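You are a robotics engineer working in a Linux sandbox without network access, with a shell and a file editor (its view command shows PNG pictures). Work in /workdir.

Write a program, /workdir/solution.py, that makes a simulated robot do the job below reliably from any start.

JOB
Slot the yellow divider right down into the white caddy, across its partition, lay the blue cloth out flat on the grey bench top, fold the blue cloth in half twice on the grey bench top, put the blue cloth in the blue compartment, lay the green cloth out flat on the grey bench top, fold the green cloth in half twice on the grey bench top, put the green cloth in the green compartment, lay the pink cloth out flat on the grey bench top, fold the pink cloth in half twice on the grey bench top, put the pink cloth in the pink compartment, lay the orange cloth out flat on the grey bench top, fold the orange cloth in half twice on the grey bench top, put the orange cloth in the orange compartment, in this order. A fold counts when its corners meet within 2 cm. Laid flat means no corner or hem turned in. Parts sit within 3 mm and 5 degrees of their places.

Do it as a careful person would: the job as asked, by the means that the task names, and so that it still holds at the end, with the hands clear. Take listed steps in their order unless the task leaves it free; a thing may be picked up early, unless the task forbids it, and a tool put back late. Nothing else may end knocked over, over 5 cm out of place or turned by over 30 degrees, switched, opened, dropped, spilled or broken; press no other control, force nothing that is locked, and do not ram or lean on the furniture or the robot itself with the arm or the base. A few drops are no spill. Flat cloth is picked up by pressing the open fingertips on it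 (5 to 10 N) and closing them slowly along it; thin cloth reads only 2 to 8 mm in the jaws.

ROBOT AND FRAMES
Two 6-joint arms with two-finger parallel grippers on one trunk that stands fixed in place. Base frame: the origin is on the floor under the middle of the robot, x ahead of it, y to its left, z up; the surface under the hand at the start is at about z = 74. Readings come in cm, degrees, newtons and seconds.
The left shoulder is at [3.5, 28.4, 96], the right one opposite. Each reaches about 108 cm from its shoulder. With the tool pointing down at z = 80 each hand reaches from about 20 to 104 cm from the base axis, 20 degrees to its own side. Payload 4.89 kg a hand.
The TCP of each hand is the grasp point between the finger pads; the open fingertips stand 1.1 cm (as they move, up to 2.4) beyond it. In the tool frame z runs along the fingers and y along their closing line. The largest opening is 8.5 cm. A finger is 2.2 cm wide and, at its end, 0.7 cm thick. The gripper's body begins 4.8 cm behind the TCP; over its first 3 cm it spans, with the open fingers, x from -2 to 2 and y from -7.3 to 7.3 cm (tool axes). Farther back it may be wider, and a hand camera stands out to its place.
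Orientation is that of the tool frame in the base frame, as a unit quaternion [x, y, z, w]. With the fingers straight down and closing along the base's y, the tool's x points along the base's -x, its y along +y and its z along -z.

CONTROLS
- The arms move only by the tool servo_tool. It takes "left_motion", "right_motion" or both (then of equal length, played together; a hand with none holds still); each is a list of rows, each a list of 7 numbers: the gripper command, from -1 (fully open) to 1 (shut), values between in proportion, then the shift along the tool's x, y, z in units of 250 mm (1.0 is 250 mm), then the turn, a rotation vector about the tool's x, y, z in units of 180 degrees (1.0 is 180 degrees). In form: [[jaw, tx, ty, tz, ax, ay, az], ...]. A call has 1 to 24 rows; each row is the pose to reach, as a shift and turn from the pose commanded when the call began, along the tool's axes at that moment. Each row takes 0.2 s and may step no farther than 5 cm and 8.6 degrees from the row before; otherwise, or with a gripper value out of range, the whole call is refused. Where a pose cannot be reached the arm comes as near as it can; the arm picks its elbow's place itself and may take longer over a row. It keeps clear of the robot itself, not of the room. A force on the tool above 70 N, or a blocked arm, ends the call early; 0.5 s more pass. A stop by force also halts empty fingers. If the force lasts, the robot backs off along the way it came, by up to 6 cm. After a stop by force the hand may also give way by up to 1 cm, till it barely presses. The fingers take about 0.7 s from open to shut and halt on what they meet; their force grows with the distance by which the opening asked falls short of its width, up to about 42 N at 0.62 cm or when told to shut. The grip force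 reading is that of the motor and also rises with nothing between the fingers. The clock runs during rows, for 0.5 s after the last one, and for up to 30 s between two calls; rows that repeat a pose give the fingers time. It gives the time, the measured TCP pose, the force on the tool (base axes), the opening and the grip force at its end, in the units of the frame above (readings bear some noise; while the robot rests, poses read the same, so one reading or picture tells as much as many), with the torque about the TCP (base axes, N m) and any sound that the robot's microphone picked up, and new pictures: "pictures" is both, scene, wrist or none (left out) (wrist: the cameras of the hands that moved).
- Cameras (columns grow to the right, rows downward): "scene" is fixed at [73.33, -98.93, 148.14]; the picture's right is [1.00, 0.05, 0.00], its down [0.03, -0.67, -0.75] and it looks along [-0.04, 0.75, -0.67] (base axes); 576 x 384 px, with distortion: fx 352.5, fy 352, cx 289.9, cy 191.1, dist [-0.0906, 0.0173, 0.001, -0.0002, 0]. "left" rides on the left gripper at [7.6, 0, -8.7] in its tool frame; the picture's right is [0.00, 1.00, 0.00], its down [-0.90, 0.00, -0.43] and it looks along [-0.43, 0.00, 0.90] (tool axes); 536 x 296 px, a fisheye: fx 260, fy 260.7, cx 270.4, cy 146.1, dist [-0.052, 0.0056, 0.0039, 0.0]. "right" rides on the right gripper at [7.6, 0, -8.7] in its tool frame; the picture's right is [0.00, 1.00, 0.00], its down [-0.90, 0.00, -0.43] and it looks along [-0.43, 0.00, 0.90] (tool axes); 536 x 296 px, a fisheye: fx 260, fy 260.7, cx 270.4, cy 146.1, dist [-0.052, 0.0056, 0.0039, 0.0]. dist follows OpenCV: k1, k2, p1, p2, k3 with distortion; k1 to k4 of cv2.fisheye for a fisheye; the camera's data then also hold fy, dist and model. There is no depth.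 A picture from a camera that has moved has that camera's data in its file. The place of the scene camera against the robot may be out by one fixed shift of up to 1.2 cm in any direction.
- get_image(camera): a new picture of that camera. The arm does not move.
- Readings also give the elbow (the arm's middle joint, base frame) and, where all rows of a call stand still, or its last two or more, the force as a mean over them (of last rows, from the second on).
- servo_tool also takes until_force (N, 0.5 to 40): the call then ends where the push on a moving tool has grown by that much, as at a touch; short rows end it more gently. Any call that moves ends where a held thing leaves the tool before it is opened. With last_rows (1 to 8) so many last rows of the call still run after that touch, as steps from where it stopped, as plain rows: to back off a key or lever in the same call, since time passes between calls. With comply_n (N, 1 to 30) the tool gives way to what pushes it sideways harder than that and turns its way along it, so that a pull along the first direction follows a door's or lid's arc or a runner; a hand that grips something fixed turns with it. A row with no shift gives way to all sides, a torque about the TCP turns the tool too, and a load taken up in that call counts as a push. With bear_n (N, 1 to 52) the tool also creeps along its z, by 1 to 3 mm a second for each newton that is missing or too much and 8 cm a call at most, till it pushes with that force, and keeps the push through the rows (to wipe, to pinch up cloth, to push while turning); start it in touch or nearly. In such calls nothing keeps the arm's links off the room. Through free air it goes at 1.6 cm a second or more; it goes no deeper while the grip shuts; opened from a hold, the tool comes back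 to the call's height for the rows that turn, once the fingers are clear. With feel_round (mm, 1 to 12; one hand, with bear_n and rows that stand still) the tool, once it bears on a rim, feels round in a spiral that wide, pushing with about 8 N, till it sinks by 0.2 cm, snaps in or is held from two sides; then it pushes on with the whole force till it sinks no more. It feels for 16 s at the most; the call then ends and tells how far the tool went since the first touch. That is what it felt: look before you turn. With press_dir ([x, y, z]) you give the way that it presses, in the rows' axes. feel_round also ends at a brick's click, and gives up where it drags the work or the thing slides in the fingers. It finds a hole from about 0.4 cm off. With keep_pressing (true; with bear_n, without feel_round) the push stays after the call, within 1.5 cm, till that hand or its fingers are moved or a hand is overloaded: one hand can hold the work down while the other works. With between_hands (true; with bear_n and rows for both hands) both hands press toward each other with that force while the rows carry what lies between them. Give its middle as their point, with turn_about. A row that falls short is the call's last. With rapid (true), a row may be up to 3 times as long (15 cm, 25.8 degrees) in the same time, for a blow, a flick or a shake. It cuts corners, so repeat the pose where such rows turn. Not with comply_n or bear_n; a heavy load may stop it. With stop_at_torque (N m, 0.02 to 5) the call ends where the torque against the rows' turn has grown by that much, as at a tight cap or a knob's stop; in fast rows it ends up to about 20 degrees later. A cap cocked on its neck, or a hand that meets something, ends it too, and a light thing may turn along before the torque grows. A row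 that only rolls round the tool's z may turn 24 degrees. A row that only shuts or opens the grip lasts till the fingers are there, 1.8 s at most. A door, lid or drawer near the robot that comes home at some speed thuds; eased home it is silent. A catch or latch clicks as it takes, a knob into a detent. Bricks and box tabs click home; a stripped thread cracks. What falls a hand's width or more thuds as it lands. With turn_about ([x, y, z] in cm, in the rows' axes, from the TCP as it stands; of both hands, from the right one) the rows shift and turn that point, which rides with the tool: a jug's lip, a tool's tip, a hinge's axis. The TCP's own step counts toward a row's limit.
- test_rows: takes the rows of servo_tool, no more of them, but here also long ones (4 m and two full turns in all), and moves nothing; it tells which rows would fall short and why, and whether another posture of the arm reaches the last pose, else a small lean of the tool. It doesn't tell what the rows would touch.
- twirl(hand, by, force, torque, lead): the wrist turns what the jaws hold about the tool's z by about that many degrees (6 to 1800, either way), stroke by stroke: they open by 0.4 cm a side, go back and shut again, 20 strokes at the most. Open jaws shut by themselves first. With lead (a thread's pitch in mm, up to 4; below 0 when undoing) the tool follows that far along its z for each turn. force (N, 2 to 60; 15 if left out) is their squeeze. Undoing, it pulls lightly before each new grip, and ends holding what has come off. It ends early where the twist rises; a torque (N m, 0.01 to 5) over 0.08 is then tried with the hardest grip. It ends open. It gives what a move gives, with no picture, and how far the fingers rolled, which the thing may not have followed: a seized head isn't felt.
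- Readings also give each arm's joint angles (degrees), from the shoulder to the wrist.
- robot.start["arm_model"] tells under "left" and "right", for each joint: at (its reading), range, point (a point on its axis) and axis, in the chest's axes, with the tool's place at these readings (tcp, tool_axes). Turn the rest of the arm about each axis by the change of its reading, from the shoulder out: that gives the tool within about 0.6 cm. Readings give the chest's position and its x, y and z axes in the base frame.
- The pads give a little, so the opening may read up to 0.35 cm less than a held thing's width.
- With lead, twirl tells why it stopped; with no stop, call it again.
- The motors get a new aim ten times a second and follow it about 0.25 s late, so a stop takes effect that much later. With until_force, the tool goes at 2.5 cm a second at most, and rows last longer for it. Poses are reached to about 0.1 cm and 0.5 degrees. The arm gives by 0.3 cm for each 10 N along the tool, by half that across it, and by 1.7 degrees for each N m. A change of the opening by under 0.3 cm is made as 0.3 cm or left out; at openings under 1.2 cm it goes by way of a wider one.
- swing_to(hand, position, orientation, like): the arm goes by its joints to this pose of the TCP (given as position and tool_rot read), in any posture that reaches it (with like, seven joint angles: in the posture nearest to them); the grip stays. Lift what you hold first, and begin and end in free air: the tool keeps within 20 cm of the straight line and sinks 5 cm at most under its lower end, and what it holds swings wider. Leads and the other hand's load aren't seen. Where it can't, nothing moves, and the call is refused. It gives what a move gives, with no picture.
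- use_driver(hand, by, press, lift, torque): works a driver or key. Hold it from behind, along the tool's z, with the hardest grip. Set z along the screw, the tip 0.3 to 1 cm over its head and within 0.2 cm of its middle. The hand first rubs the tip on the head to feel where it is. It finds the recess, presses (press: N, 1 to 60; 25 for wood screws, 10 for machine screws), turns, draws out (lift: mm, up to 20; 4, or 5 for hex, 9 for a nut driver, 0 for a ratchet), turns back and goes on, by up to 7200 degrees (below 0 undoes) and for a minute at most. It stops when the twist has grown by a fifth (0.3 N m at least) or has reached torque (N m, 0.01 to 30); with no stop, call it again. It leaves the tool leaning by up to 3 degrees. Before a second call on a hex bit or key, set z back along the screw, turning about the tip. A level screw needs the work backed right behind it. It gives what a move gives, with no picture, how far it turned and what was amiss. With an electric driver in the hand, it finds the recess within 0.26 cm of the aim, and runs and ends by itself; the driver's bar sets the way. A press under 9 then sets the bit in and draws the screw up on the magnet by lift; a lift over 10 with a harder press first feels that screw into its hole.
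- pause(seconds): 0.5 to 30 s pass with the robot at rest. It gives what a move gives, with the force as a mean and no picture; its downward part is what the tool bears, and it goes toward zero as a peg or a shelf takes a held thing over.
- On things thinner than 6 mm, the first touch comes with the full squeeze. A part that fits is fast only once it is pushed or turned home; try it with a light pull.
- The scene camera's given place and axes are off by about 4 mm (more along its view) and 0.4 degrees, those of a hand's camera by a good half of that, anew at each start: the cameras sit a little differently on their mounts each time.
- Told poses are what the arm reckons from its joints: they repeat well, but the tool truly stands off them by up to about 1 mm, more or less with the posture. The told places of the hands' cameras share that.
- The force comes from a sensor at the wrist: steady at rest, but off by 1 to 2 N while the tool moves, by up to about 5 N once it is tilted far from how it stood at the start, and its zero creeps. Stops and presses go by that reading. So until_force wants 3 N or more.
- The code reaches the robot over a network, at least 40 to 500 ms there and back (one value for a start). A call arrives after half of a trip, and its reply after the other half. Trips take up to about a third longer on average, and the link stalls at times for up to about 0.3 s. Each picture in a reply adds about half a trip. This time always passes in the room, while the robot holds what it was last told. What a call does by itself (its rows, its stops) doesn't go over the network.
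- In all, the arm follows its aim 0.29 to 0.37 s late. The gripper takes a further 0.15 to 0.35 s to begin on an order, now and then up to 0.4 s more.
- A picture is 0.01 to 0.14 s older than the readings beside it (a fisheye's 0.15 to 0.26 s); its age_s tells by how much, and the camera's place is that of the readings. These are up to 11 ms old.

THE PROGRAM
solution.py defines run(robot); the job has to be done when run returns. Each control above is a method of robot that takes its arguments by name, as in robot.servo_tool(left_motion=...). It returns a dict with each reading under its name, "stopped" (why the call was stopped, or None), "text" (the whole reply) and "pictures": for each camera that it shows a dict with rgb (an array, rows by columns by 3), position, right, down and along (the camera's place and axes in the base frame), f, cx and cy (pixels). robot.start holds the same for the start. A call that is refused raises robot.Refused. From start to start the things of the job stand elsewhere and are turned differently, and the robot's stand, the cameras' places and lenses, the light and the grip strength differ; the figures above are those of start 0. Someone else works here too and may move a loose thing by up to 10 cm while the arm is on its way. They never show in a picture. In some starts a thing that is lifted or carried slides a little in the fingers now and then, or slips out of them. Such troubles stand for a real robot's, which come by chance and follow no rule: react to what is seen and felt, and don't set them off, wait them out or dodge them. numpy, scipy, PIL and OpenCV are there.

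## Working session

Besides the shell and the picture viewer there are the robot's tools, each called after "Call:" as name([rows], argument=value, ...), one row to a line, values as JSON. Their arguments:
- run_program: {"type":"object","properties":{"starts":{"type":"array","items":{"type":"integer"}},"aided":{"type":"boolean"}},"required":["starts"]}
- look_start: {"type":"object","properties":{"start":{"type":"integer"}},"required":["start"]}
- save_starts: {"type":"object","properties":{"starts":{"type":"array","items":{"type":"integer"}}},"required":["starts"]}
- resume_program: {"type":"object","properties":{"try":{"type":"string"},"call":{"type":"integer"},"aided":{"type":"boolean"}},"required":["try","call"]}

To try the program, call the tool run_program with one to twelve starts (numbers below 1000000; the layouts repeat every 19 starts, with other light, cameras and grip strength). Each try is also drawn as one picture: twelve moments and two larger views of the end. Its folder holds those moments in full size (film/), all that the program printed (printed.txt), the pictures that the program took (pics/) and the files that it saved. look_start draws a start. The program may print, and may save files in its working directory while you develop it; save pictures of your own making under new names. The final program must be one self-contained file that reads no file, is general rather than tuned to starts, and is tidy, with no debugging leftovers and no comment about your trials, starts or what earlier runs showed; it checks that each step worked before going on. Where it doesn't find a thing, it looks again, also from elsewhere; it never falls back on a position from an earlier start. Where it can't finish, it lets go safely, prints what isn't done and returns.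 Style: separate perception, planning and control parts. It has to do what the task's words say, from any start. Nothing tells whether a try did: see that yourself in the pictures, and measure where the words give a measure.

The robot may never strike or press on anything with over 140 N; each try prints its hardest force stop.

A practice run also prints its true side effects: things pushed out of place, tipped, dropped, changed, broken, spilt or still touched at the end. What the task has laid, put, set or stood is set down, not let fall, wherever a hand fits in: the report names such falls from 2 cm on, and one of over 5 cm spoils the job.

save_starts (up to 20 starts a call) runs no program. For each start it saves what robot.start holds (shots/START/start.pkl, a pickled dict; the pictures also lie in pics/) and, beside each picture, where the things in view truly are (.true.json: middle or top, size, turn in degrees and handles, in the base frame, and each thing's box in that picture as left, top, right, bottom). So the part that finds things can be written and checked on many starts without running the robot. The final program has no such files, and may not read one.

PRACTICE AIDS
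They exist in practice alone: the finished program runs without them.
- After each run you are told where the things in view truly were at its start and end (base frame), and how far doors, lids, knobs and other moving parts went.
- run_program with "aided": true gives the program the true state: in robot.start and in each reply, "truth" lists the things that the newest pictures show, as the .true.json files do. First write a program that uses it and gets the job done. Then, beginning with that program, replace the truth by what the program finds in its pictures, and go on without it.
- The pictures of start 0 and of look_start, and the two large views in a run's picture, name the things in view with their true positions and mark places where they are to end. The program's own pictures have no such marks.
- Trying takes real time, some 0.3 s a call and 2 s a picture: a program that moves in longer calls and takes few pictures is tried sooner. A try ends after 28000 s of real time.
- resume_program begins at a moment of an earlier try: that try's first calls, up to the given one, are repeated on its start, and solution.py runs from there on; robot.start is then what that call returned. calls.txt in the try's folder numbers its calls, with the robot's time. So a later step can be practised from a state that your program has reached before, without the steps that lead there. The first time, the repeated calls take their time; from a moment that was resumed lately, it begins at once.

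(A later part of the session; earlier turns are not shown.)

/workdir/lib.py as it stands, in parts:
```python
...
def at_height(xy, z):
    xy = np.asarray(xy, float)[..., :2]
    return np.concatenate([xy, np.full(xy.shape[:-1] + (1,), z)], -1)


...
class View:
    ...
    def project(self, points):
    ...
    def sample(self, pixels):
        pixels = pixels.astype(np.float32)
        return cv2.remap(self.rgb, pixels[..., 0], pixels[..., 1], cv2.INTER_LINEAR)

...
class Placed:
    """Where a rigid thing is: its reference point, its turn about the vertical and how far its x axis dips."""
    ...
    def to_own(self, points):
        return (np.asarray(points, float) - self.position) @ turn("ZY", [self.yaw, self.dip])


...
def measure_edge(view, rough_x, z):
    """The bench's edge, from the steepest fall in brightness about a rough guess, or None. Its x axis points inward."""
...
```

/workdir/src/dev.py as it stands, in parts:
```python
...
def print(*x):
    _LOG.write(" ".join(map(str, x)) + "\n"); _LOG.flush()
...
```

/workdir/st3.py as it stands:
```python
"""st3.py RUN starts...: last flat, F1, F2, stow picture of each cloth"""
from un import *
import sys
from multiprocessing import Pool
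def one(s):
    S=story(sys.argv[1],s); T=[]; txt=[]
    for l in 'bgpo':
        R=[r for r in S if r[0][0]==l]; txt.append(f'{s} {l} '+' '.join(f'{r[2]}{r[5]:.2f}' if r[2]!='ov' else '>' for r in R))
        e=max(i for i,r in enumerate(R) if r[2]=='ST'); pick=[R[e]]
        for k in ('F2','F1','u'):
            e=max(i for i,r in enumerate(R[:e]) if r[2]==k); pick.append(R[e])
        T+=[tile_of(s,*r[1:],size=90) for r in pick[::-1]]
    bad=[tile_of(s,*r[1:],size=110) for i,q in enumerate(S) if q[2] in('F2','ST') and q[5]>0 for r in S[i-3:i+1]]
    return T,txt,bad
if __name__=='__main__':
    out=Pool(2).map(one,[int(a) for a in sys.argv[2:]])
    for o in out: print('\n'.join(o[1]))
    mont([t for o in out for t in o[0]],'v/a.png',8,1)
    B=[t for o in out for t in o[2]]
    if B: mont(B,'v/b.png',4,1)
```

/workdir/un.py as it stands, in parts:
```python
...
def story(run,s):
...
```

```bash
cd /workdir && cmp solution.py old/solution_066.py && echo unchanged && timeout 120 python3 st3.py 067 303 304 305 306
```

```text
unchanged
303 b o0.37 o0.36 o0.38 u1.41 u0.60 u-0.25 u-0.28 F1-0.77 > F2-0.75 > ST-1.20
303 g o0.24 o0.56 u10.10 u-0.26 u-0.17 F1-0.88 > F2-0.17 > ST-0.68
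303 p o0.33 o0.42 o0.53 o0.72 u23.45 u0.15 u-0.27 u-0.16 F1-0.42 > F2-0.76 > ST-0.76
303 o o0.37 o0.49 u6.09 u0.40 u-0.06 u-0.17 F1-0.48 > F2-0.44 > ST-1.01
304 b o0.40 o0.36 o0.32 u9.69 u0.27 u-0.25 u-0.27 F1-0.53 > F2-0.78 > > ST-1.27
304 g o0.22 o0.66 o0.65 o0.69 u11.90 u0.18 u-0.35 F1-0.74 > F2-0.77 > ST-1.05
304 p o0.28 o0.41 o0.75 u5.85 u-0.14 u-0.35 F1-0.57 > F2-0.86 > ST-1.18
304 o o0.38 o0.48 o0.48 o0.50 o0.51 o0.51 o0.71 u5.45 u0.71 u0.46 u0.45 u0.38 u0.37 u0.43 u0.46 u0.63 u0.67 u2.65 u0.61 u0.36 u-0.03 F1-0.61 > F2-0.78 > ST-1.31
305 b o0.32 o0.36 o0.14 u6.01 u2.06 u1.70 u1.88 u1.98 u6.75 u2.00 u1.96 u2.00 u0.68 u-0.24 F1-0.74 > F2-0.79 > ST-0.99
305 g o0.25 o0.35 o0.39 o0.41 o0.49 o0.50 u6.82 u-0.26 u-0.27 F1-0.83 > F2-0.77 > ST-0.68
305 p o0.25 o0.38 o0.39 o0.36 o0.56 u23.55 u-0.25 u-0.17 F1-0.67 > F2-0.87 > ST-1.15
305 o o0.38 o0.47 u1.12 u-0.23 u-0.07 F1-0.44 > F2-0.80 > ST-0.97
306 b o0.39 o0.35 o0.32 u1.46 u-0.25 u-0.35 F1-0.71 > F2-0.78 > ST-1.00
306 g o0.22 o0.23 o0.40 o0.57 u2.10 u1.16 u-0.06 F1-0.80 > F2-0.43 > > ST-1.06
306 p o0.21 o0.55 o0.55 o0.55 o0.63 u11.54 u0.88 u0.58 u0.17 u-0.30 F1-0.71 > F2-0.95 > ST-0.58
306 o o0.37 o0.43 o0.43 o0.44 o0.44 u14.06 u7.55 u6.51 u6.89 u0.27 u-0.05 F1-0.81 > F2-0.91 > ST-0.71
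```

```bash
cd /workdir; cmp solution.py old/solution_066.py && echo same; python -m py_compile solution.py && echo compiles; wc -l solution.py; ls runs/067_start305 | head -20; grep -n -i -E "force|stop" runs/067_start305/calls.txt | grep -v -i "until_force" | head -20; cat runs/067_start305/printed.txt | head -60
```

```text
same
compiles
2118 solution.py
calls.txt
film
film.png
pics
printed.txt
solution.py
The blue cloth needs another go: stopped in row 3 (left hand): the force on the tool passed its limit at 70 N (the readings are from after the stop); the commanded pose is now the measured one.
The green cloth needs another go: the fingers hold nothing.
The green cloth needs another go: the fingers hold nothing.
The pink cloth needs another go: the fingers hold nothing.
The pink cloth needs another go: the fingers hold nothing.
The pink cloth needs another go: stopped in row 5 (left hand): the force on the tool passed its limit at 95 N (the readings are from after the stop); the commanded pose is now the measured one.
The orange cloth needs another go: stopped in row 3 (left hand): the force on the tool passed its limit at 70 N (the readings are from after the stop); the commanded pose is now the measured one.
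The job is done.
```

View /workdir/v/a.png

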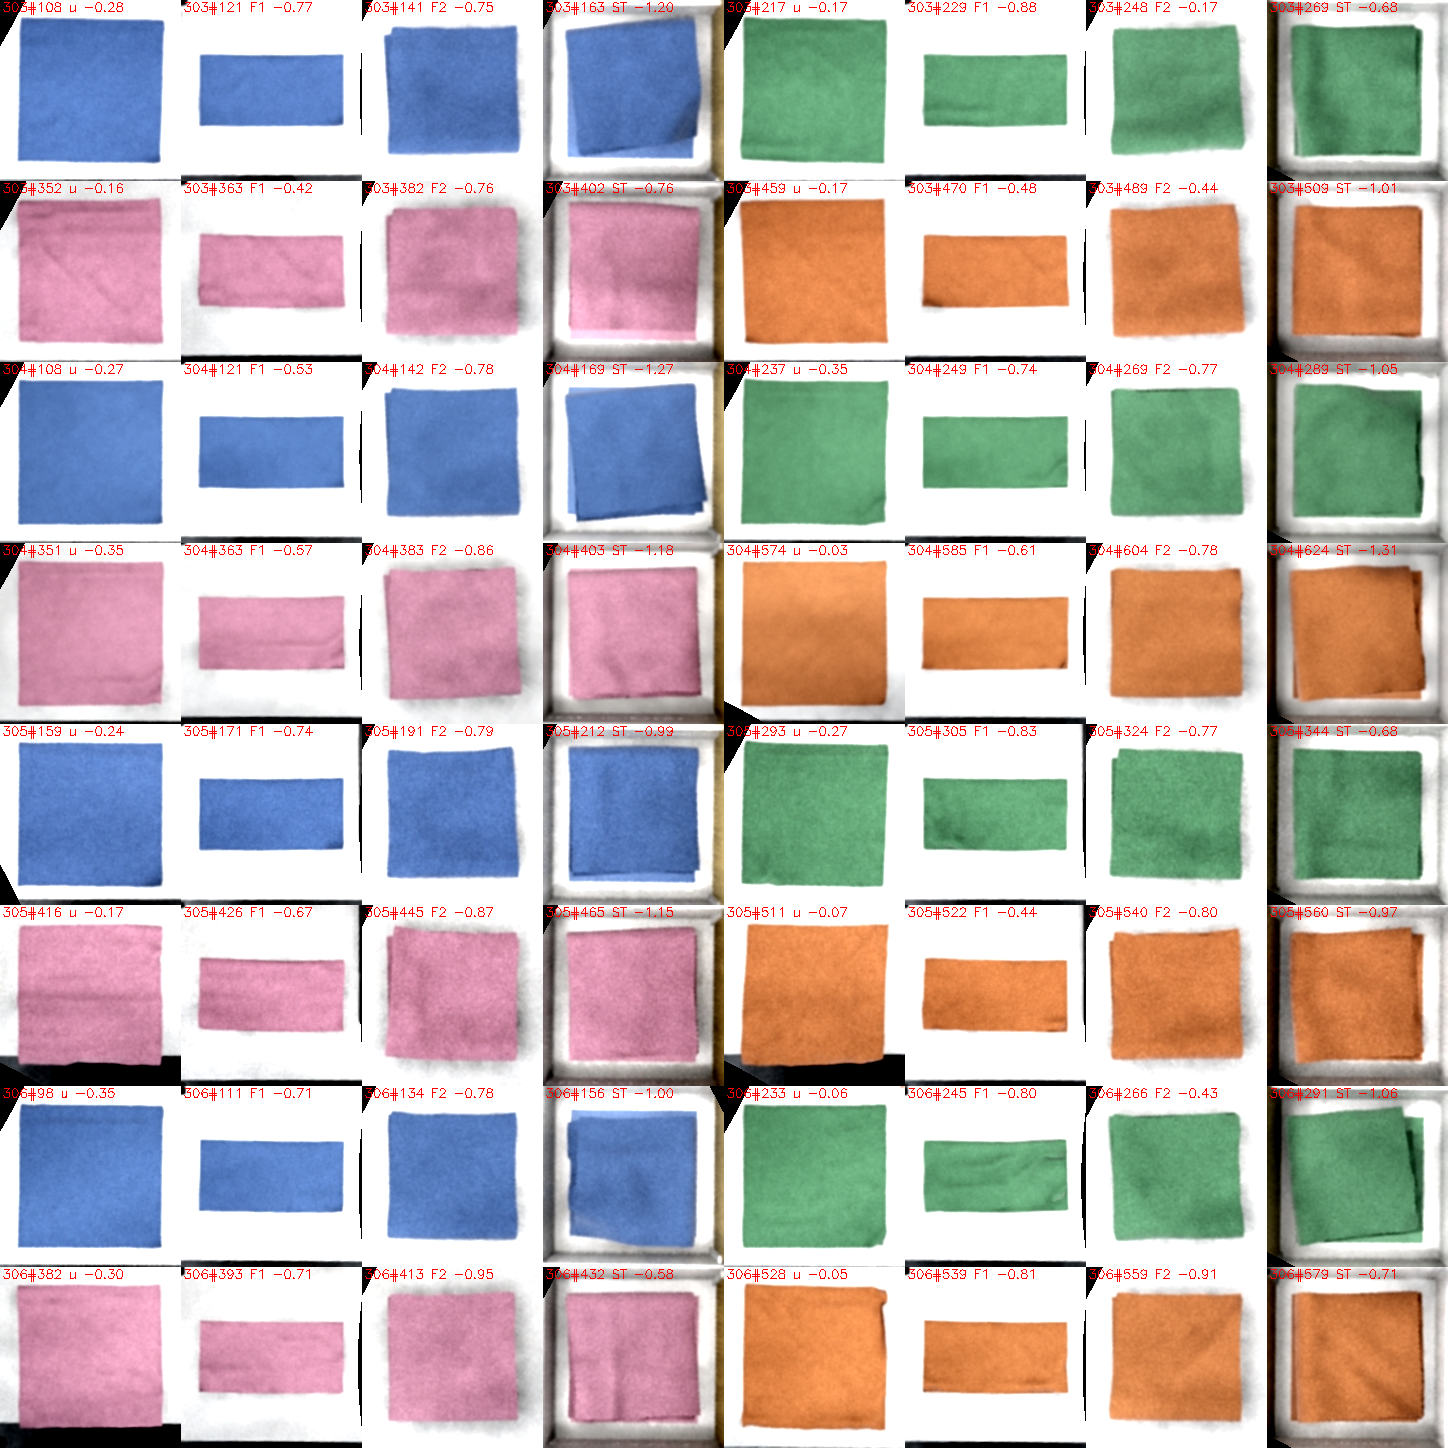

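```bash
cd /workdir; head -5 runs/067_start305/calls.txt | cut -c1-260; echo ...; sed -n '410,430p' runs/067_start305/calls.txt | cut -c1-200; ls runs/067_start305/pics | grep -E "^(41[0-9]|42[0-6]|50[5-9]|51[0-9]|52[0-2])_" ; ls runs/067_start306/pics | grep -E "^(38[0-9]|52[5-9]|53[0-9])_"; ls *.py | head -60
```

```text
1 0.2 s get_image
2 4.0 s servo_tool
3 4.3 s get_image
4 8.9 s servo_tool
5 9.3 s get_image
...
410 1161.2 s get_image
411 1164.3 s servo_tool
412 1164.8 s get_image
413 1165.5 s test_rows
414 1171.6 s servo_tool
415 1175.5 s servo_tool
416 1183.0 s servo_tool
417 1185.8 s servo_tool
418 1188.6 s servo_tool
419 1194.5 s servo_tool
420 1200.3 s servo_tool
421 1205.1 s servo_tool
422 1207.0 s servo_tool
423 1208.6 s servo_tool
424 1212.5 s servo_tool
425 1212.8 s get_image
426 1213.5 s test_rows
427 1217.6 s servo_tool
428 1225.9 s servo_tool
429 1228.7 s servo_tool
430 1232.9 s servo_tool
416_right.json
416_right.png
426_right.json
426_right.png
511_right.json
511_right.png
522_right.json
522_right.png
382_right.json
382_right.png
528_right.json
528_right.png
539_right.json
539_right.png
col.py
d1.py
ed.py
f2v.py
film.py
fs.py
hang.py
lib.py
mock.py
mont.py
peek.py
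pl.py
pl2.py
pv.py
rp.py
sheet.py
solution.py
st2.py
st3.py
t1.py
t10.py
t11.py
t12.py
t13.py
t14.py
t15.py
t16.py
t17.py
t18.py
t19.py
t2.py
t20.py
t21.py
t22.py
t23.py
t24.py
t25.py
t26.py
t27.py
t28.py
t29.py
t3.py
t30.py
t31.py
t32.py
t33.py
t34.py
t35.py
t36.py
t37.py
t38.py
t39.py
t4.py
t40.py
t41.py
t42.py
t43.py
t44.py
t45.py
t5.py
```

```bash
cd /workdir; python - <<'E'
import glob, cv2, numpy as np
items=[(305,416),(305,511),(306,382),(306,528)]
t=[]
for s,n in items:
    f=sorted(glob.glob(f'runs/067_start{s}/pics/{n:03d}_*.png'))
    print(s,n,f)
    if f:
        im=cv2.imread(f[0]); im=cv2.resize(im,(804,444),interpolation=cv2.INTER_CUBIC)
        cv2.putText(im,f'{s}#{n}',(5,20),0,0.7,(0,0,255),2); t.append(im)
if len(t)==4:
    cv2.imwrite('v/b.png',np.vstack([np.hstack(t[:2]),np.hstack(t[2:])])); print('ok')
E
```

```text
305 416 ['runs/067_start305/pics/416_right.png']
305 511 ['runs/067_start305/pics/511_right.png']
306 382 ['runs/067_start306/pics/382_right.png']
306 528 ['runs/067_start306/pics/528_right.png']
ok
```

View /workdir/v/b.png

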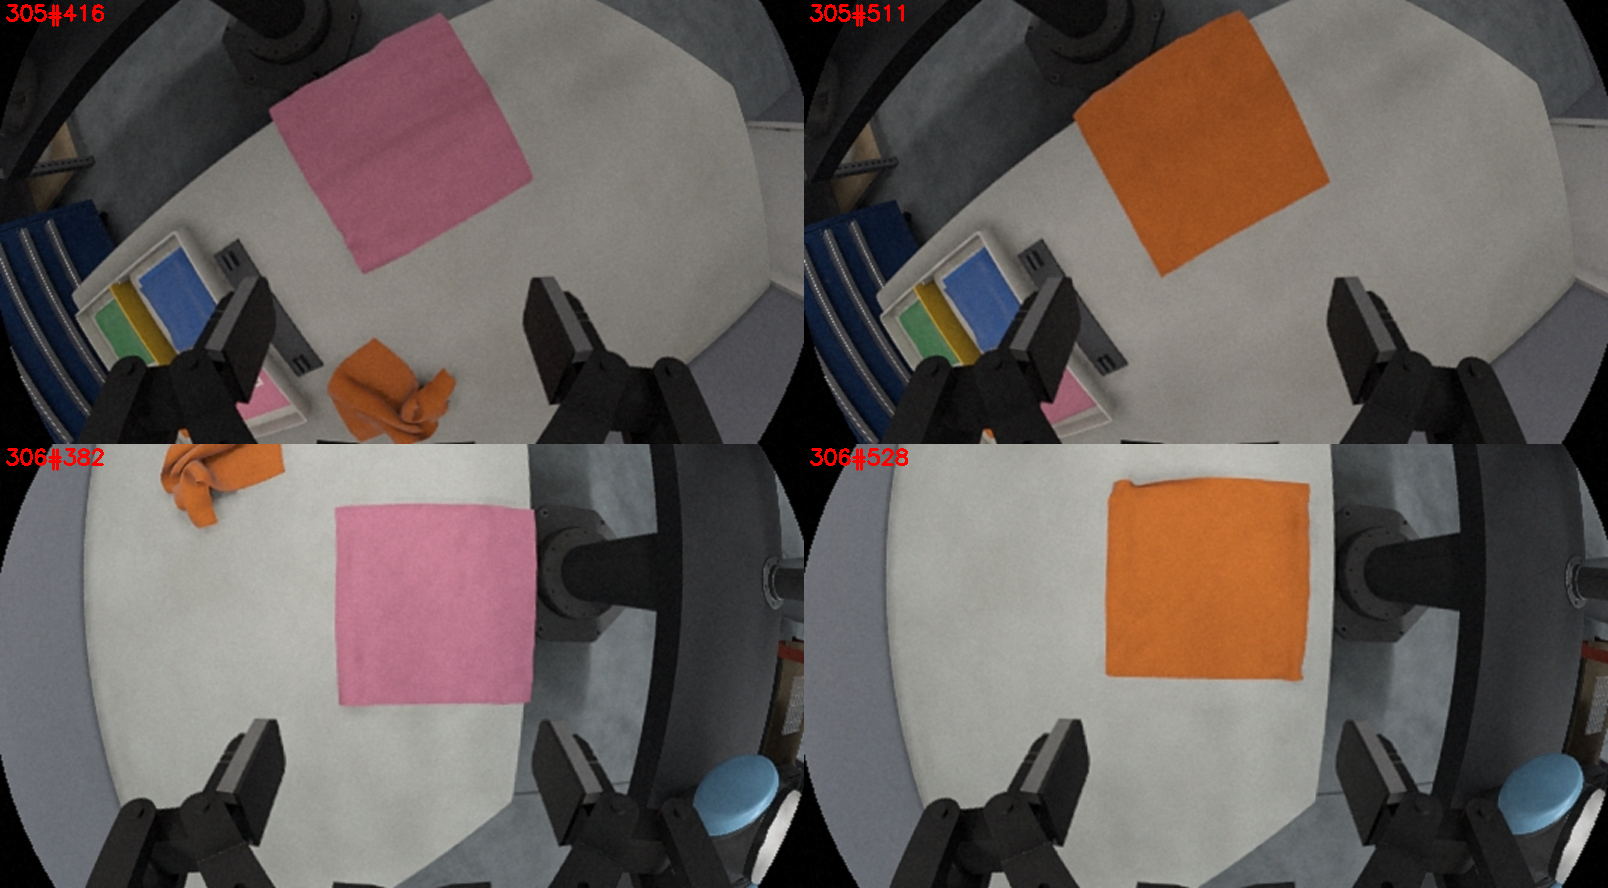

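```bash
cd /workdir; grep -n -E "^class |^def |^    def " solution.py | sed -n '1,220p' | awk '{printf "%s  ", $0} END{print ""}' | cut -c1-9000; grep -n -i -E "overhang|over the edge|hangs" solution.py
```

```text
34:class Trouble(Exception):  42:def turn(axis, degrees):  46:def norm(v):  50:def unit(v):  55:def heading(v):  59:def direction(degrees):  63:def leftward(v):  67:def cross(a, b):  71:def wrap(angle, period=360.0, about=0.0):  75:def at_height(xy, z):  80:def rectangle(centre, yaw, length, width):  87:def along_sides(polygon, count):  101:class View:  104:    def __init__(self, picture, tint, mount_error=None):  113:    def tint_of(picture):  120:    def place(self, mount_error):  126:    def project(self, points):  139:    def sees(self, pixels, margin=2):  146:    def behind_fingers(self, pixels):  152:    def sample(self, pixels):  156:    def share_of(self, colour, points):  165:def has_colour(hsv, colour):  170:class TopView:  173:    def __init__(self, view, z, centre, half, cell):  183:    def mask(self, colour):  186:    def read(self, layer, points):  190:    def filled(self, polygon):  194:    def outlines(self, mask, least_area):  202:def area(polygon):  206:def centroid(polygon):  211:def bounding_box(points):  217:def depth_inside(polygon, point):  224:class Placed:  230:    def to_base(self, points):  233:    def to_own(self, points):  237:def spot_caddy(view, bench_z):  260:def find_edges(view, points, outward, colour, reach, by_colour):  289:def rim_edges(view, placed, rim, colour, reach, by_colour=False):  304:def fit_edges(measure, placed, leeway, reaches, least, calibrated=()):  313:    def misfit(x):  331:def on_label(colour, side):  336:def measure_caddy(views, caddy, colours=CLOTHS, calibrate=False, height_leeway=0.001):  338:    def measure(placed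, reach):  346:def label_in_place(view, caddy, colour):  350:def label_covered(view, caddy, colour):  360:def spot_divider(view, top_z):  376:def divider_in_place(view, divider):  381:def measure_divider(views, divider):  385:    def measure(placed, reach):  399:class Corner:  409:class Cloth:  414:    def __init__(self, outline, top):  429:    def stretch_of(self, index, start, end):  434:    def corners(self):  442:    def corner_at(self, index):  463:    def frame(self):  479:    def sides(self):  482:    def dent(self):  486:    def bluntness(self):  494:    def corner_faults(self):  499:    def unevenness(self):  503:    def creased_corners(self):  508:    def is_nearly_flat(self):  511:    def near_hem_is_open(self):  514:    def stagger(self, toward):  522:    def first_fold_error(self, crease):  529:    def rumple(self):  535:    def second_fold_error(self, open_corner):  541:def fit_line(points):  548:def crossing(first, second):  553:def find_cloth(view, colour, z, near, ignore=None):  569:def stowing_error(view, caddy, colour):  579:def places_in_caddy(view, caddy, colour):  586:def measure_edge(view, rough_x, z):  607:class BenchMap:  612:    def __init__(self):  619:    def cells(self, polygon):  623:    def update(self, view, bench_z):  634:    def near_edge(self):  641:    def place_of(self, colour):  646:    def forget(self, colour):  649:    def cloths_in(self, polygon):  654:class Room:  657:    def __init__(self, bench, colour):  664:    def crowding(self, polygon):  667:    def is_by_other_cloth(self, place):  670:    def fingers_fit(self, place):  686:class Pose:  696:    def of(cls, position, axes, rough_yaw, opening):  701:    def axes(self):  705:    def xy(self):  709:    def tips(self):  712:    def but(self, **changes):  715:    def at(self, xy=None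, z=None):  718:    def raised(self, by):  721:    def spun(self, by):  725:    def swung(self, by):  730:    def angle_to(self, other):  734:    def toward(self, other, share):  738:def touching(xy, z, yaw, opening=0.0, tilt=(0.0, 0.0)):  748:def viewpoint(xy, z, yaw=0.0, lean=-14.0):  754:class Reach:  759:    def __init__(self, start):  774:    def wrist(self, pose):  777:    def bearing(self, hand, xy):  782:    def wrist_joints(self, hand, pose):  789:    def spare(self, hand, pose):  793:    def reaches(self, hand, pose):  802:    def allows(self, *stages, gap=1.5):  806:    def passes(self, first, last):  812:    def drawn_in(self, hand, pose):  820:    def balls(self, hand, pose):  832:    def gap(self, poses):  837:    def rest(self, hand, yaw=0.0):  842:    def with_rests(self, poses, now=None):  845:    def midway(self, hand, first, last):  850:    def route(self, now, goals):  867:    def lookout(self, hand, xy, z, yaw):  880:def divider_grip(divider, opening=0.0):  884:def divider_seat(caddy):  888:def slotting(seat):  895:    def weave(first, last, way, swings):  921:class Track:  930:    def at(self, along, height, tilt=0.0, opening=0.0):  939:    def moved(self, middle, by, ahead):  945:    def spanning(self, span):  949:def raised(poses, by):  953:class Plan:  954:    def landmarks(self, reach):  958:    def suits(self, reach):  963:class Laying(Plan):  972:    def hanging(self):  975:    def ascent(self, reach):  980:    def descent(self):  985:    def retreat(self, opening):  988:    def landmarks(self, reach):  991:    def suits(self, reach):  996:class Draping(Laying):  999:    def hanging(self):  1002:    def descent(self):  1007:class Uncreasing(Laying):  1010:    def ascent(self, reach):  1014:    def descent(self):  1020:class Sliding(Plan):  1024: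    def approach(self):  1027:    def push(self):  1035:    def landmarks(self, reach):  1040:class Clamping(Plan):  1052:    def approach(self):  1056:    def entry(self, share=1.0, sunk=1.0, swing=0.0, deep=1.0):  1067:    def closing(self):  1073:    def landmarks(self, reach):  1076:    def suits(self, reach):  1081:class Flipping(Clamping):  1088:    def on_arc(self, share, height, spun, along=0.0, opening=0.0):  1097:    def ascent(self):  1101:    def descent(self):  1104:    def retreat(self):  1108:class Turning(Flipping):  1113:    def ascent(self):  1119:class Stowing(Clamping):  1128:    def on(self, track, *point):  1131:    def ascent(self):  1136:    def descent(self):  1140:    def retreat(self):  1144:def in_order(options):  1148:def work_spot(room, edge):  1150:    def cost(spot):  1156:def place_aside(spot, room):  1163:class Bite:  1171:    def beside(cls, corner, forward, z, opening):  1180:def two_hand_spreads(bites, spot, reach, room):  1203:def one_hand_spreads(bites, spot, reach, room):  1222:def pair_promise(cloth, first, second, laid):  1234:def spreads(cloth, spot, reach, room, shunned, laid, most_hands, opening):  1259:def pressing(lie, inward, span):  1265:def danglings(frame, spot, edge):  1275:def corner_tracks(frame, k, inward, z):  1283:def smoothings(frame, k, z):  1289:def uncreasings(frame, k, z):  1294:def first_folds(frame, spot, edge):  1306:def lie_of(frame, z):  1311:def squared(frame):  1316:def berths(frame, overhang, edge, room, reach, planner):  1331:def unbent(frame, berth):  1339:def has_berthed(frame, berth):  1344:def slidings(frame, berth, reach, leading):  1364:def side_track(hand, corner, other, margin, depth, z):  1373:def clamp_margin(corner, edge):  1378:def flippings(kind, corners, places, edge, ironing):  1390:def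 turnings(frame, edge):  1395:def second_folds(frame, edge, hand):  1405:def stowings(frame, edge, hand, caddy, colour, reach):  1422:class Arms:  1427:    def __init__(self, robot):  1434:    def width(self, hand):  1437:    def pose(self, hand):  1442:    def poses(self, hands=HANDS):  1445:    def view_of(self, camera, picture):  1450:    def look(self, camera):  1453:    def jaw_command(self, opening):  1456:    def rows(self, paths):  1469:    def paths(self, stages, step, step_turn=8.0):  1480:    def can_follow(self, stages):  1489:    def play(self, paths, **options):  1499:    def move(self, stages, step=4.5, **options):  1515:    def is_at(self, hand, goal):  1519:    def arrive(self, goals, step):  1525:    def follow(self, stages, **options):  1531:    def shut(self, hands, rows=3, **options):  1537:    def open(self, hands, opening):  1541:class Hands:  1544:    def __init__(self, arms, reach):  1547:    def route(self, *stages):  1555:    def travel(self, *stages):  1558:    def find(self, plans):  1563:    def choose(self, plans):  1569:    def lifts(self, hands, *heights):  1572:    def holding(self, least=0.02):  1575:    def check_hold(self, hands, least=0.02):  
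967:    free: float  # how far the cloth hangs below the fingertips
997:    """A laying that lets the cloth down beside the bench and draws it over the edge, so that no hem is stubbed."""
1041:    """How the hands reach under the corners that overhang the bench's edge, and clamp all layers there.
1044:    The jaws read more than LEAST_HOLD where they have all layers. OVERHANGS are tried in turn till they do:
1045:    a limp layer wants little overhang, and a short one much.
1086:    OPENING, LEAST_HOLD, OVERHANGS = 6.2, 0.185, (2.05, 1.5, 2.6)
1109:    """Turns a whole cloth over: lifts it, lets it down beside the bench and draws it back over the edge."""
1111:    LEAST_HOLD, OVERHANGS = 0.115, (2.05, 1.45)
1120:    """Hangs a folded cloth from its four own corners, carries it over the caddy's walls and lays it down."""
1124:    OPENING, LEAST_HOLD, OVERHANGS = 7.2, 0.3, (2.3, 2.9, 1.7)
1126:    FREE = 15.0  # how far the cloth hangs below the fingertips
1316:def berths(frame, overhang, edge, room, reach, planner):
1317:    """The places at which a frame's first side overhangs the bench's edge, the best for a planner first."""
1321:        berth = edge.to_base(corners + [-overhang, along, 0])[:, :2]
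1325:            crowding = room.crowding(berth + [overhang + 2.3, 0]) + room.crowding(hands) / 3
1332:    """The frame of a cloth that lies about a berth, with its corners in that order and its overhang straightened."""
1374:    """How far from an overhanging corner the middle of a finger passes."""
1379:    """The ways to turn two overhanging corners over onto two places."""
1406:    """The ways to take a folded cloth by the overhanging corner on a hand's side and lay it in its compartment.
1626:        """Lifts a cloth till it hangs free, and lays it down along the plan's track."""
1663:        """Clamps the overhanging corners and lifts them. Where a layer is missed, it backs out and gives False."""
1683:        """Opens and clears the hands. A cloth that hangs from them is first laid down about a spot."""
1917:    def berth(self, frame, overhang, planner):
1918:        """A place, fit for a planner's clamping, at which the first side of a frame overhangs the bench's edge."""
1919:        for berth in berths(frame, overhang, self.lookout.edge, self.room(), self.reach, planner):
1991:        for overhang in Turning.OVERHANGS:
1992:            berth = self.berth(frame, overhang, lambda frame: turnings(frame, edge))
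1996:                self.near = self.near + [overhang + 3, 0]
2062:    def take_at_edge(self, frame, overhangs, planner):
2064:        for overhang in overhangs:
2065:            frame = self.slide_out(frame, self.berth(frame, overhang, planner))
2074:        plan = self.take_at_edge(np.roll(doubled.frame, -int(SIDE[hand]), 0), Flipping.OVERHANGS,
2087:        plan = self.take_at_edge(frame, Stowing.OVERHANGS,
```

```bash
cd /workdir; ls -t *.py | head -8; f=$(grep -l "ST" $(ls -t *.py | grep -v solution | head -15) | head -3); echo $f; for x in $f; do echo "== $x"; cat $x | head -70; done; sed -n '101,125p;553,605p' solution.py; ls -d runs/06[67]_*
```

```text
st3.py
lib.py
solution.py
st2.py
f2v.py
mock.py
t45.py
wv.py
st3.py lib.py t44.py
== st3.py
"""st3.py RUN starts...: last flat, F1, F2, stow picture of each cloth"""
from un import *
import sys
from multiprocessing import Pool
def one(s):
    S=story(sys.argv[1],s); T=[]; txt=[]
    for l in 'bgpo':
        R=[r for r in S if r[0][0]==l]; txt.append(f'{s} {l} '+' '.join(f'{r[2]}{r[5]:.2f}' if r[2]!='ov' else '>' for r in R))
        e=max(i for i,r in enumerate(R) if r[2]=='ST'); pick=[R[e]]
        for k in ('F2','F1','u'):
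            e=max(i for i,r in enumerate(R[:e]) if r[2]==k); pick.append(R[e])
        T+=[tile_of(s,*r[1:],size=90) for r in pick[::-1]]
    bad=[tile_of(s,*r[1:],size=110) for i,q in enumerate(S) if q[2] in('F2','ST') and q[5]>0 for r in S[i-3:i+1]]
    return T,txt,bad
if __name__=='__main__':
    out=Pool(2).map(one,[int(a) for a in sys.argv[2:]])
    for o in out: print('\n'.join(o[1]))
    mont([t for o in out for t in o[0]],'v/a.png',8,1)
    B=[t for o in out for t in o[2]]
    if B: mont(B,'v/b.png',4,1)
== lib.py
"""Slots the divider into the caddy, then lays out, folds and puts away four cloths.

Parts: geometry, perception, planning, control and the job itself. Units: cm, degrees, newtons.
"""
import contextlib
import itertools
from dataclasses import astuple, dataclass, replace
from functools import cached_property

import cv2
import numpy as np
from scipy import ndimage
from scipy.optimize import least_squares
from scipy.spatial.transform import Rotation

HANDS = ("left", "right")
SIDE = {"left": 1.0, "right": -1.0}
CLOTHS = ("blue", "green", "pink", "orange")

NOMINAL_BENCH_Z = 74.0
FULL_OPENING = 8.5
LEAST_OPENING = 1.4  # the fingers reach narrower openings only by a slow detour
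FINGERTIP = 2.4  # how far the shut fingertips stand beyond the TCP

# The caddy in its own frame, whose x runs along the divider's slot.
CADDY_SIDE, CADDY_HEIGHT, CADDY_FLOOR = 34.0, 4.0, 0.45
LABEL_SIDE = 13.0
LABELS = {"blue": (-8.4, 8.4), "green": (-8.4, -8.4), "pink": (8.4, 8.4), "orange": (8.4, -8.4)}
DIVIDER_SIZE = np.array([33.0, 0.4, 5.2])
STAND_SIZE = (22.0, 5.0)
CLOTH_SIDE = 25.5


class Trouble(Exception):
    """A step did not go as planned."""


# ======================================================================================
# Geometry
# ======================================================================================

def turn(axis, degrees):
    return Rotation.from_euler(axis, degrees, degrees=True).as_matrix()


def norm(v):
    return np.linalg.norm(v, axis=-1)


def unit(v):
    v = np.asarray(v, float)
    return v / (norm(v)[..., None] + 1e-12)


def heading(v):
    return float(np.degrees(np.arctan2(v[1], v[0])))


def direction(degrees):
    return np.array([np.cos(np.radians(degrees)), np.sin(np.radians(degrees))])


def leftward(v):
    return np.stack([-v[..., 1], v[..., 0]], -1)


def cross(a, b):
    return a[..., 0] * b[..., 1] - a[..., 1] * b[..., 0]


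== t44.py
"""signed offsets (long = out through the short hem, lat = out through the long hem) of the layers 2,3,4 against the bottom one"""
import sys,glob,re,pickle,numpy as np
from lib import *
from tv import load,CAD
fm=lambda v:"["+" ".join(f"{x:4.1f}" for x in v)+"]"
R={}
for run in sys.argv[1:]:
  for f in sorted(glob.glob(f"runs/{run}*/log.txt")):
    d=f[:-7]; order=None; way=None; tag=""
    for l in open(f):
        p=l.split()
        if l.startswith("PLAN") and "clamp" in l: tag=l.split("clamp")[1].strip()
        if l.startswith("VAR") and p[1] in("away","toward"): way=p[1]
        if not l.startswith("SEE"): continue
        th=float(p[3]); x=pickle.load(open(d+f"v{int(p[1]):04d}.pkl","rb")); T=x["truth"].get(p[2]+" cloth")
        if not T or "own_corners" not in T: continue
        c=np.array(T["own_corners"]); D=norm(c[:,None,:2]-c[:,:2])
        if th<0.2: flat=c; continue
        if D.max()>10:
            flipped=c[:,0]<c[:,0].mean(); near=flat[:,0]<flat[:,0].mean(); top=~near if way=="toward" else near
            order=np.argsort(np.where(flipped,3-top,top*1),kind='stable'); prev=None; continue
        v=load(d+f"v{int(p[1]):04d}.pkl")['view']; cl=find_cloth(v,p[2],74.7,T['centre'],None if th==1 else CAD(x['truth']))
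        if cl is None: continue
        fr=np.roll(cl.frame,-np.argmin(norm(cl.frame-c[:,:2].mean(0))),0); u=unit(fr[0]-fr[2]); lo,la=direction(heading(u)+45),direction(heading(u)-45)
        q=c[order][:,:2]; q=q[1:]-q[0]; k={.7:'F2',.3:'ov',.4:'ov',1:'ST'}[th]
        if k=='ov': prev=(q@lo,q@la,c[order][:,2]-74); continue
        if k=='F2': f2=(q@lo,q@la,c[order][:,2]-74)
        if k=='ST' and prev and D.max()<4: print(tag.split()[-1].ljust(7),tag.split()[0].ljust(5),d[14:-1]+p[2][0],f'{D.max():.1f} F2',fm(f2[0]),fm(f2[1]),f'z{f2[2][3]:.1f} d',fm(q@lo-f2[0]),fm(q@la-f2[1]),fm(c[order][:,2]-74.4)); R.setdefault(tag.split()[-1][:4],[]).append(np.r_[q@lo-f2[0],q@la-f2[1]]); R.setdefault('ST',[]).append(np.r_[q@lo,q@la])
for k,v in R.items(): print(k,fm(np.median(v,0)),fm(np.std(v,0)))
class View:
    """One picture together with the model of its camera."""

    def __init__(self, picture, tint, mount_error=None):
        self.data = picture
        self.place(np.zeros(6) if mount_error is None else mount_error)
        rgb = picture["rgb"].astype(np.float32) / np.float32(tint)
        hsv = cv2.cvtColor(cv2.GaussianBlur(rgb, (0, 0), 1.0), cv2.COLOR_RGB2HSV)
        grey = hsv[..., 2][hsv[..., 1] < 0.12]
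        self.rgb = rgb / np.float32(max(np.percentile(grey, 90), 40.0) if grey.size else 180.0)

    @staticmethod
    def tint_of(picture):
        """The camera's colour cast, taken from the bright colourless surfaces."""
        rgb = cv2.GaussianBlur(picture["rgb"].astype(np.float32), (0, 0), 1.5).reshape(-1, 3)
        pale = rgb[(np.ptp(rgb, axis=1) < 0.28 * rgb.max(1)) & (rgb.max(1) < 250)]
        bright = pale[pale.sum(1) >= np.percentile(pale.sum(1), 80)]
        return np.median(bright / bright.mean(1, keepdims=True), axis=0)

    def place(self, mount_error):
        """Sets the camera's pose: the told one, shifted and turned in the camera's own axes."""
        axes = np.array([self.data[key] for key in ("right", "down", "along")], float)
        self.position = np.asarray(self.data["position"], float) + mount_error[:3] @ axes
        self.axes = Rotation.from_rotvec(mount_error[3:], degrees=True).as_matrix() @ axes

def find_cloth(view, colour, z, near, ignore=None):
    """The cloth of a colour near a place, or None. What lies in the polygon 'ignore' is left out."""
    top = TopView(view, z, near, 30, 0.12)
    wanted = ~top.filled(ignore) if ignore is not None else True
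    core = top.mask(colour) & wanted
    rough = top.outlines(core, 45)
    if not rough:
        return None
    patch = top.filled(rough[0])
    hue, saturation = COLOURS[colour][0], np.median(top.hsv[..., 1][patch & core])
    mask = (abs(wrap(top.hsv[..., 0] - hue)) < COLOURS[colour][1] + 4) & (top.hsv[..., 1] > 0.5 * saturation)
    mask &= ndimage.binary_dilation(patch, iterations=12) & wanted
    return Cloth(top.outlines(ndimage.binary_closing(mask | patch & ndimage.binary_erosion(patch, iterations=4),
                                                     iterations=2), 0)[0], top)


def stowing_error(view, caddy, colour):
    """By how much a cloth falls short of lying folded within its compartment. Its outline takes in its label."""
    middle = caddy.to_base([*LABELS[colour], 0.3])
    cloth = find_cloth(view, colour, middle[2], middle)
    if cloth is None or not label_covered(view, caddy, colour):
        return np.inf
    farthest = abs(caddy.to_own(at_height(cloth.outline, middle[2]))[:, :2] - LABELS[colour]).max()
    return max(farthest - 9.9, cloth.sides.max() - 16.5, 10 * (cloth.rumple() - 0.185))


def places_in_caddy(view, caddy, colour):
    """The places, clear of the caddy's walls, that show a cloth's colour; those off its own label first."""
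    places = [place for label in sorted(LABELS, key=lambda label: label == colour) for place in on_label(label, 5)]
    return [caddy.to_base(place) for place in places
            if view.share_of(colour, caddy.to_base(at_height(along_sides(rectangle(place, 0, 3, 3), 3), 0.5))) > 0.8]


def measure_edge(view, rough_x, z):
    """The bench's edge, from the steepest fall in brightness about a rough guess, or None. Its x axis points inward."""
    if rough_x <= 0:
        return None
    rough = Placed(np.array([rough_x, 0.0, z]), 0.0)
    grid = np.stack(np.meshgrid(np.arange(-4, 4.01, 0.1), np.arange(-25, 25.01, 0.5), indexing="ij"), -1)
    points = rough.to_base(at_height(grid, 0))
    pixels = view.project(points)
    hsv = cv2.cvtColor(view.sample(pixels), cv2.COLOR_RGB2HSV)
    rise = ndimage.gaussian_filter(hsv[..., 2] * (1 - hsv[..., 1]), (1.5, 1), order=(1, 0))
    bare = (view.sees(pixels) & ~view.behind_fingers(pixels)).all(0) & (hsv[-25:, :, 1].mean(0) < 0.12)
    found = points[rise.argmax(0), np.arange(len(bare)), :2][bare]
    point, way = np.median(found, 0) if len(found) else 0, direction(rough.yaw + 90)
    for tolerance in (1.0, 0.4, 0.2):
        near = abs(cross(way, found - point)) < tolerance
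        if near.sum() < 25:
            return None
        point, way = fit_line(found[near])
    return Placed(at_height(crossing((point, way), (np.zeros(2), direction(0))), rough.position[2]), heading(way) - 90)

runs/066_start297
runs/066_start298
runs/066_start299
runs/066_start300
runs/066_start301
runs/066_start302
runs/067_start303
runs/067_start304
runs/067_start305
runs/067_start306
```

```bash
cd /workdir; cat un.py; sed -n '1294,1304p;1975,2062p' solution.py
```

```text
"""un.py RUN start+letter ... : every picture of that cloth in an unaided try (those that are centred on it), with measures"""
import sys,json,os,re
from tv import *
def pics(d):
    out=[]; tint={}
    for f in sorted(glob.glob(d+'/pics/*.png'),key=lambda f:int(os.path.basename(f).split('_')[0])):
        n,cam=os.path.basename(f)[:-4].split('_')
        if cam=='scene' or int(n)<3: continue
        j=json.load(open(f[:-4]+'.json')); j['rgb']=cv2.imread(f)[...,::-1].copy()
        tint.setdefault(cam,View.tint_of(j)); out.append((int(n),View(j,tint[cam])))
    return out
OFF=[(0,0),(0,5),(-5,0),(-15,0),(-10,0),(-5,0),(0,10),(5,0),(0,5),(-10,5),(0,0),(0,-5),(-10,0),(5,5),(5,5),(-5,0),(-10,5),(-10,-5),(5,-10)]
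def story(run,s):
    cad=Placed(at_height(np.array([64,-42])+OFF[s%19],74.37),0); ig=rectangle(cad.position,0,36,36); k=0; out=[]; seen=False
    for n,v in pics(f'runs/{run}_start{s}'):
        h=v.position[2]-73.92
        if n<45 or v.axes[2,2]>-0.95: continue
        if depth_inside(ig,v.position)>0:
            if abs(h-30)<1:
                cl=min(CLOTHS,key=lambda c:norm(cad.to_base([*LABELS[c],0])[:2]-v.position[:2])); m=cad.to_base([*LABELS[cl],.3])
                out.append((cl,n,'ST',v,find_cloth(v,cl,m[2],m),stowing_error(v,cad,cl)))
            continue
        z=74.62 if h<31 else 74.32 if abs(h-42)<0.7 else 74.07
        cs=[(cl,find_cloth(v,cl,z,v.position[:2],ig)) for cl in CLOTHS]; cs=[x for x in cs if x[1]]
        if not cs: continue
        cl,c=min(cs,key=lambda x:norm(x[1].middle-v.position[:2]))
        if h<31: out.append((cl,n,'F2',v,c,c.second_fold_error(unit([1,-1]))))
        elif abs(h-42)<0.7: out.append((cl,n,'F1',v,c,c.first_fold_error(direction(0))))
        elif abs(h-38)<0.7 and out and out[-1][2] in('F1','F2','ov'): out.append((cl,n,'ov',v,c,0))
        else: out.append((cl,n,'u' if c.is_nearly_flat() else 'o',v,c,c.unevenness() if c.is_nearly_flat() else c.opened))
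    return out
def tile_of(s,n,k,v,c,e,size=100):
    h=16 if c.opened>0.37 or k=='o' else 9; z=dict(ST=74.9,F2=74.62,F1=74.3,ov=74.4).get(k,74.1)
    top=TopView(v,z,c.middle,h,h/size); im,px=draw(top)
    g=cv2.cvtColor(im,cv2.COLOR_BGR2GRAY).astype(float); m=np.median(g[size-30:size+30,size-30:size+30]); im=np.uint8(np.clip(im+1.5*(g-m)[...,None]+25,0,255)).copy()
    cv2.putText(im,f"{s}#{n} {k} {e:.2f}",(2,11),0,0.42,(0,0,255),1); return im
if __name__=='__main__':
    T=[]; last=int(os.environ.get('N',7))
    for a in sys.argv[2:]:
        s=int(re.match(r'\d+',a)[0]); S=story(sys.argv[1],s)
        for l in a.lstrip('0123456789') or 'bgpo':
            R=[r for r in S if r[0][0]==l]; print(s,l,*[f'{r[2]}{r[5]:.2f}' if r[2]!='ov' else '>' for r in R])
            R=R[-last:]; T+=[tile_of(s,*r[1:]) for r in R]+[np.zeros((201,201,3),np.uint8)]*(last-len(R))
    mont(T,'v/a.png',min(last,7),1)
def first_folds(frame, spot, edge):
    """The ways to lift the flat cloth by its midline and lay it down doubled."""
    opening = 3.4
    midline = (frame[0] + frame[3] - frame[1] - frame[2]) / 2
    swing = heading(midline) - 90
    line = Track(at_height(frame.mean(0), spot[2]), direction(swing), {hand: swing - 90 * SIDE[hand] for hand in HANDS},
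                 1, norm(midline) - 3.8)
    for tilt, inward, outward in itertools.product((35, 20, 5), (20, 17, 14.5), (4, 2.5)):
        track = line.moved(edge.to_base([inward, edge.to_own(spot)[1], 0]), edge.yaw - swing, 0)
        yield Draping(line.at(0, 0, 0, opening), track, (CLOTH_SIDE - opening) / 2, inward + outward, tilt, 1.6)

            if self.missed:
                empty = [hand for hand in plan.grips if hand not in self.hands.holding(0.04)]
                self.shunned += [plan.grips[hand].xy for hand in empty or plan.grips]
            self.missed = True
            raise
        self.patience = self.patience - 1 if len(plan.grips) == 2 else self.PATIENCE
        self.note_laid(spot, plan.track.way)

    def dangle(self, cloth):
        self.dangled = True
        self.hands.slide(self.hands.choose(danglings(cloth.frame, self.spot(), self.lookout.edge)))

    def turn_over(self, cloth):
        """Lets the far hem fall open, and brings it to the bench's edge."""
        self.turns, self.dangled, self.uncreased = self.turns + 1, False, []
        frame, edge = squared(cloth.frame), self.lookout.edge
        for overhang in Turning.OVERHANGS:
            berth = self.berth(frame, overhang, lambda frame: turnings(frame, edge))
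            self.slide(frame, berth)
            frame, plan = berth, self.hands.choose(turnings(berth, edge))
            if self.hands.clamp(plan):
                self.near = self.near + [overhang + 3, 0]
                return self.hands.put_down(plan)
        self.turns = self.MOST_TURNS
        raise Trouble("the fingers would not get hold of its hem")

    def smooth(self, cloth):
        self.smoothings = self.turns
        self.hands.stroke(self.hands.choose(smoothings(cloth.frame, np.argmax(cloth.corner_faults()), self.lookout.z)))

    def uncrease(self, cloth, k):
        self.uncreased.append(k)
        self.hands.uncrease(self.hands.choose(uncreasings(cloth.frame, k, self.lookout.z)))

    def make_room(self):
        """Lays another cloth aside if it lies where this one is to be laid out. Gives whether there was one."""
        spot = self.spot()
        others = set(self.lookout.bench.cloths_in(rectangle(spot, 0, CLOTH_SIDE, CLOTH_SIDE))) - {self.colour}
        if not others or self.clearings == 0:
            return False
        self.clearings -= 1
        other = ClothStep(self.lookout, min(others))
        cloth, room = other.see(42, 0.15), other.room()
        plan = self.hands.choose(spreads(cloth, spot, self.reach, room, [], other.laid, 1, LARGE_BITE))
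        self.hands.pinch(plan.grips)
        self.arms.follow(plan.ascent(self.reach)[:1], step=4)
        self.hands.let_go(place_aside(spot, room))
        self.lookout.look_down(spot[:2] + [15, 0], 48)
        return True

    def take_out(self):
        """Takes the cloth out of the caddy and lays it on the bench."""
        view, spot = self.lookout.see_caddy(), self.spot()
        caddy = self.lookout.caddy
        for place in places_in_caddy(view, caddy, self.colour):
            if all(norm(place[:2] - tried) > 2 for tried in self.shunned):
                self.shunned.append(place[:2])
                bites = [Bite(place, direction(yaw), direction(yaw + 90), LARGE_BITE)
                         for yaw in (caddy.yaw, caddy.yaw + 90)]
                plan = self.hands.choose(one_hand_spreads(bites, spot, self.reach, self.room()))
                self.hands.spread(plan)
                self.lookout.bare_labels.add(self.colour)
                return self.note_laid(spot, plan.track.way)
        raise Trouble("it is nowhere to be seen")

    # ---- folding and putting away ----

    def fold(self, flat):
        spot = self.spot()
        plan = self.hands.choose(first_folds(flat.frame, spot, self.lookout.edge))
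        self.hands.fold(plan)
        self.note_laid(plan.track.origin[:2] - plan.free / 2 * plan.track.way, plan.track.way)
        cloth = self.see(42, 0.4)
        self.shunned = list(cloth.frame[2:])
        if cloth.first_fold_error(self.laid) > self.leeway:
            raise Trouble("the corners of the first fold don't meet")
        return cloth

    def slide_out(self, frame, berth):
        """Slides the folded cloth till it lies at a berth. Gives its frame there."""
        for _ in range(3):
            self.slide(frame, berth)
            frame = unbent(self.see(38, 0.3).frame, berth)
            if has_berthed(frame, berth):
                return frame
        raise Trouble("it would not slide to the bench's edge")

    def take_at_edge(self, frame, overhangs, planner):
```

```bash
cd /workdir; cat > ov.py <<'E'
from un import *
from multiprocessing import Pool
def one(a):
    run,s=a; S=story(run,s); out=[]; picks=[]
    for l in 'bgpo':
        R=[r for r in S if r[0][0]==l]
        e=max(i for i,r in enumerate(R) if r[2]=='ST')
        for k in ('F2','F1','u'): e=max(i for i,r in enumerate(R[:e]) if r[2]==k)
        picks.append(R[e])
    def rough(v):
        xs=np.arange(20,60,.5); P=np.stack(np.meshgrid(xs,np.r_[-25:25:2.],[73.95],indexing='ij'),-1)[:,:,0]
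        g=np.median(v.sample(v.project(P)).max(-1),1); return xs[np.argmax(g[2:]-g[:-2])+1]
    E=[e for r in picks for e in [measure_edge(r[3],rough(r[3]),73.95)] if e]
    edge=Placed(np.median([e.position for e in E],0),float(np.median([e.yaw for e in E])))
    return s,len(E),round(edge.position[0],1),round(float(np.ptp([e.position[0] for e in E])),1),[round(float(-edge.to_own(at_height(r[4].outline,74))[:,0].min()),1) for r in picks]
if __name__=='__main__':
    for o in Pool(2).map(one,[('066',s) for s in range(297,303)]+[('067',s) for s in range(303,307)]): print(o)
E
timeout 240 python ov.py
```

```text
(297, 4, np.float64(32.6), 0.2, [-2.4, -2.7, -1.2, -2.7])
(298, 4, np.float64(47.5), 0.0, [-2.8, -3.0, -2.8, -1.2])
(299, 4, np.float64(47.4), 0.1, [-3.4, -3.5, -3.0, -2.8])
(300, 4, np.float64(37.2), 0.0, [-2.6, -2.7, -2.5, -2.9])
(301, 4, np.float64(32.9), 0.3, [-2.5, -2.2, -2.9, -2.0])
(302, 3, np.float64(32.7), 0.0, [-2.0, -2.4, -2.5, -0.6])
(303, 4, np.float64(47.4), 0.1, [-2.9, -3.1, -3.2, -3.0])
(304, 4, np.float64(42.1), 0.2, [-3.0, -2.8, -2.7, -2.7])
(305, 4, np.float64(42.4), 0.2, [-2.1, -3.8, 2.0, 2.3])
(306, 3, np.float64(37.6), 0.1, [-3.0, -3.3, 1.3, -3.2])
```

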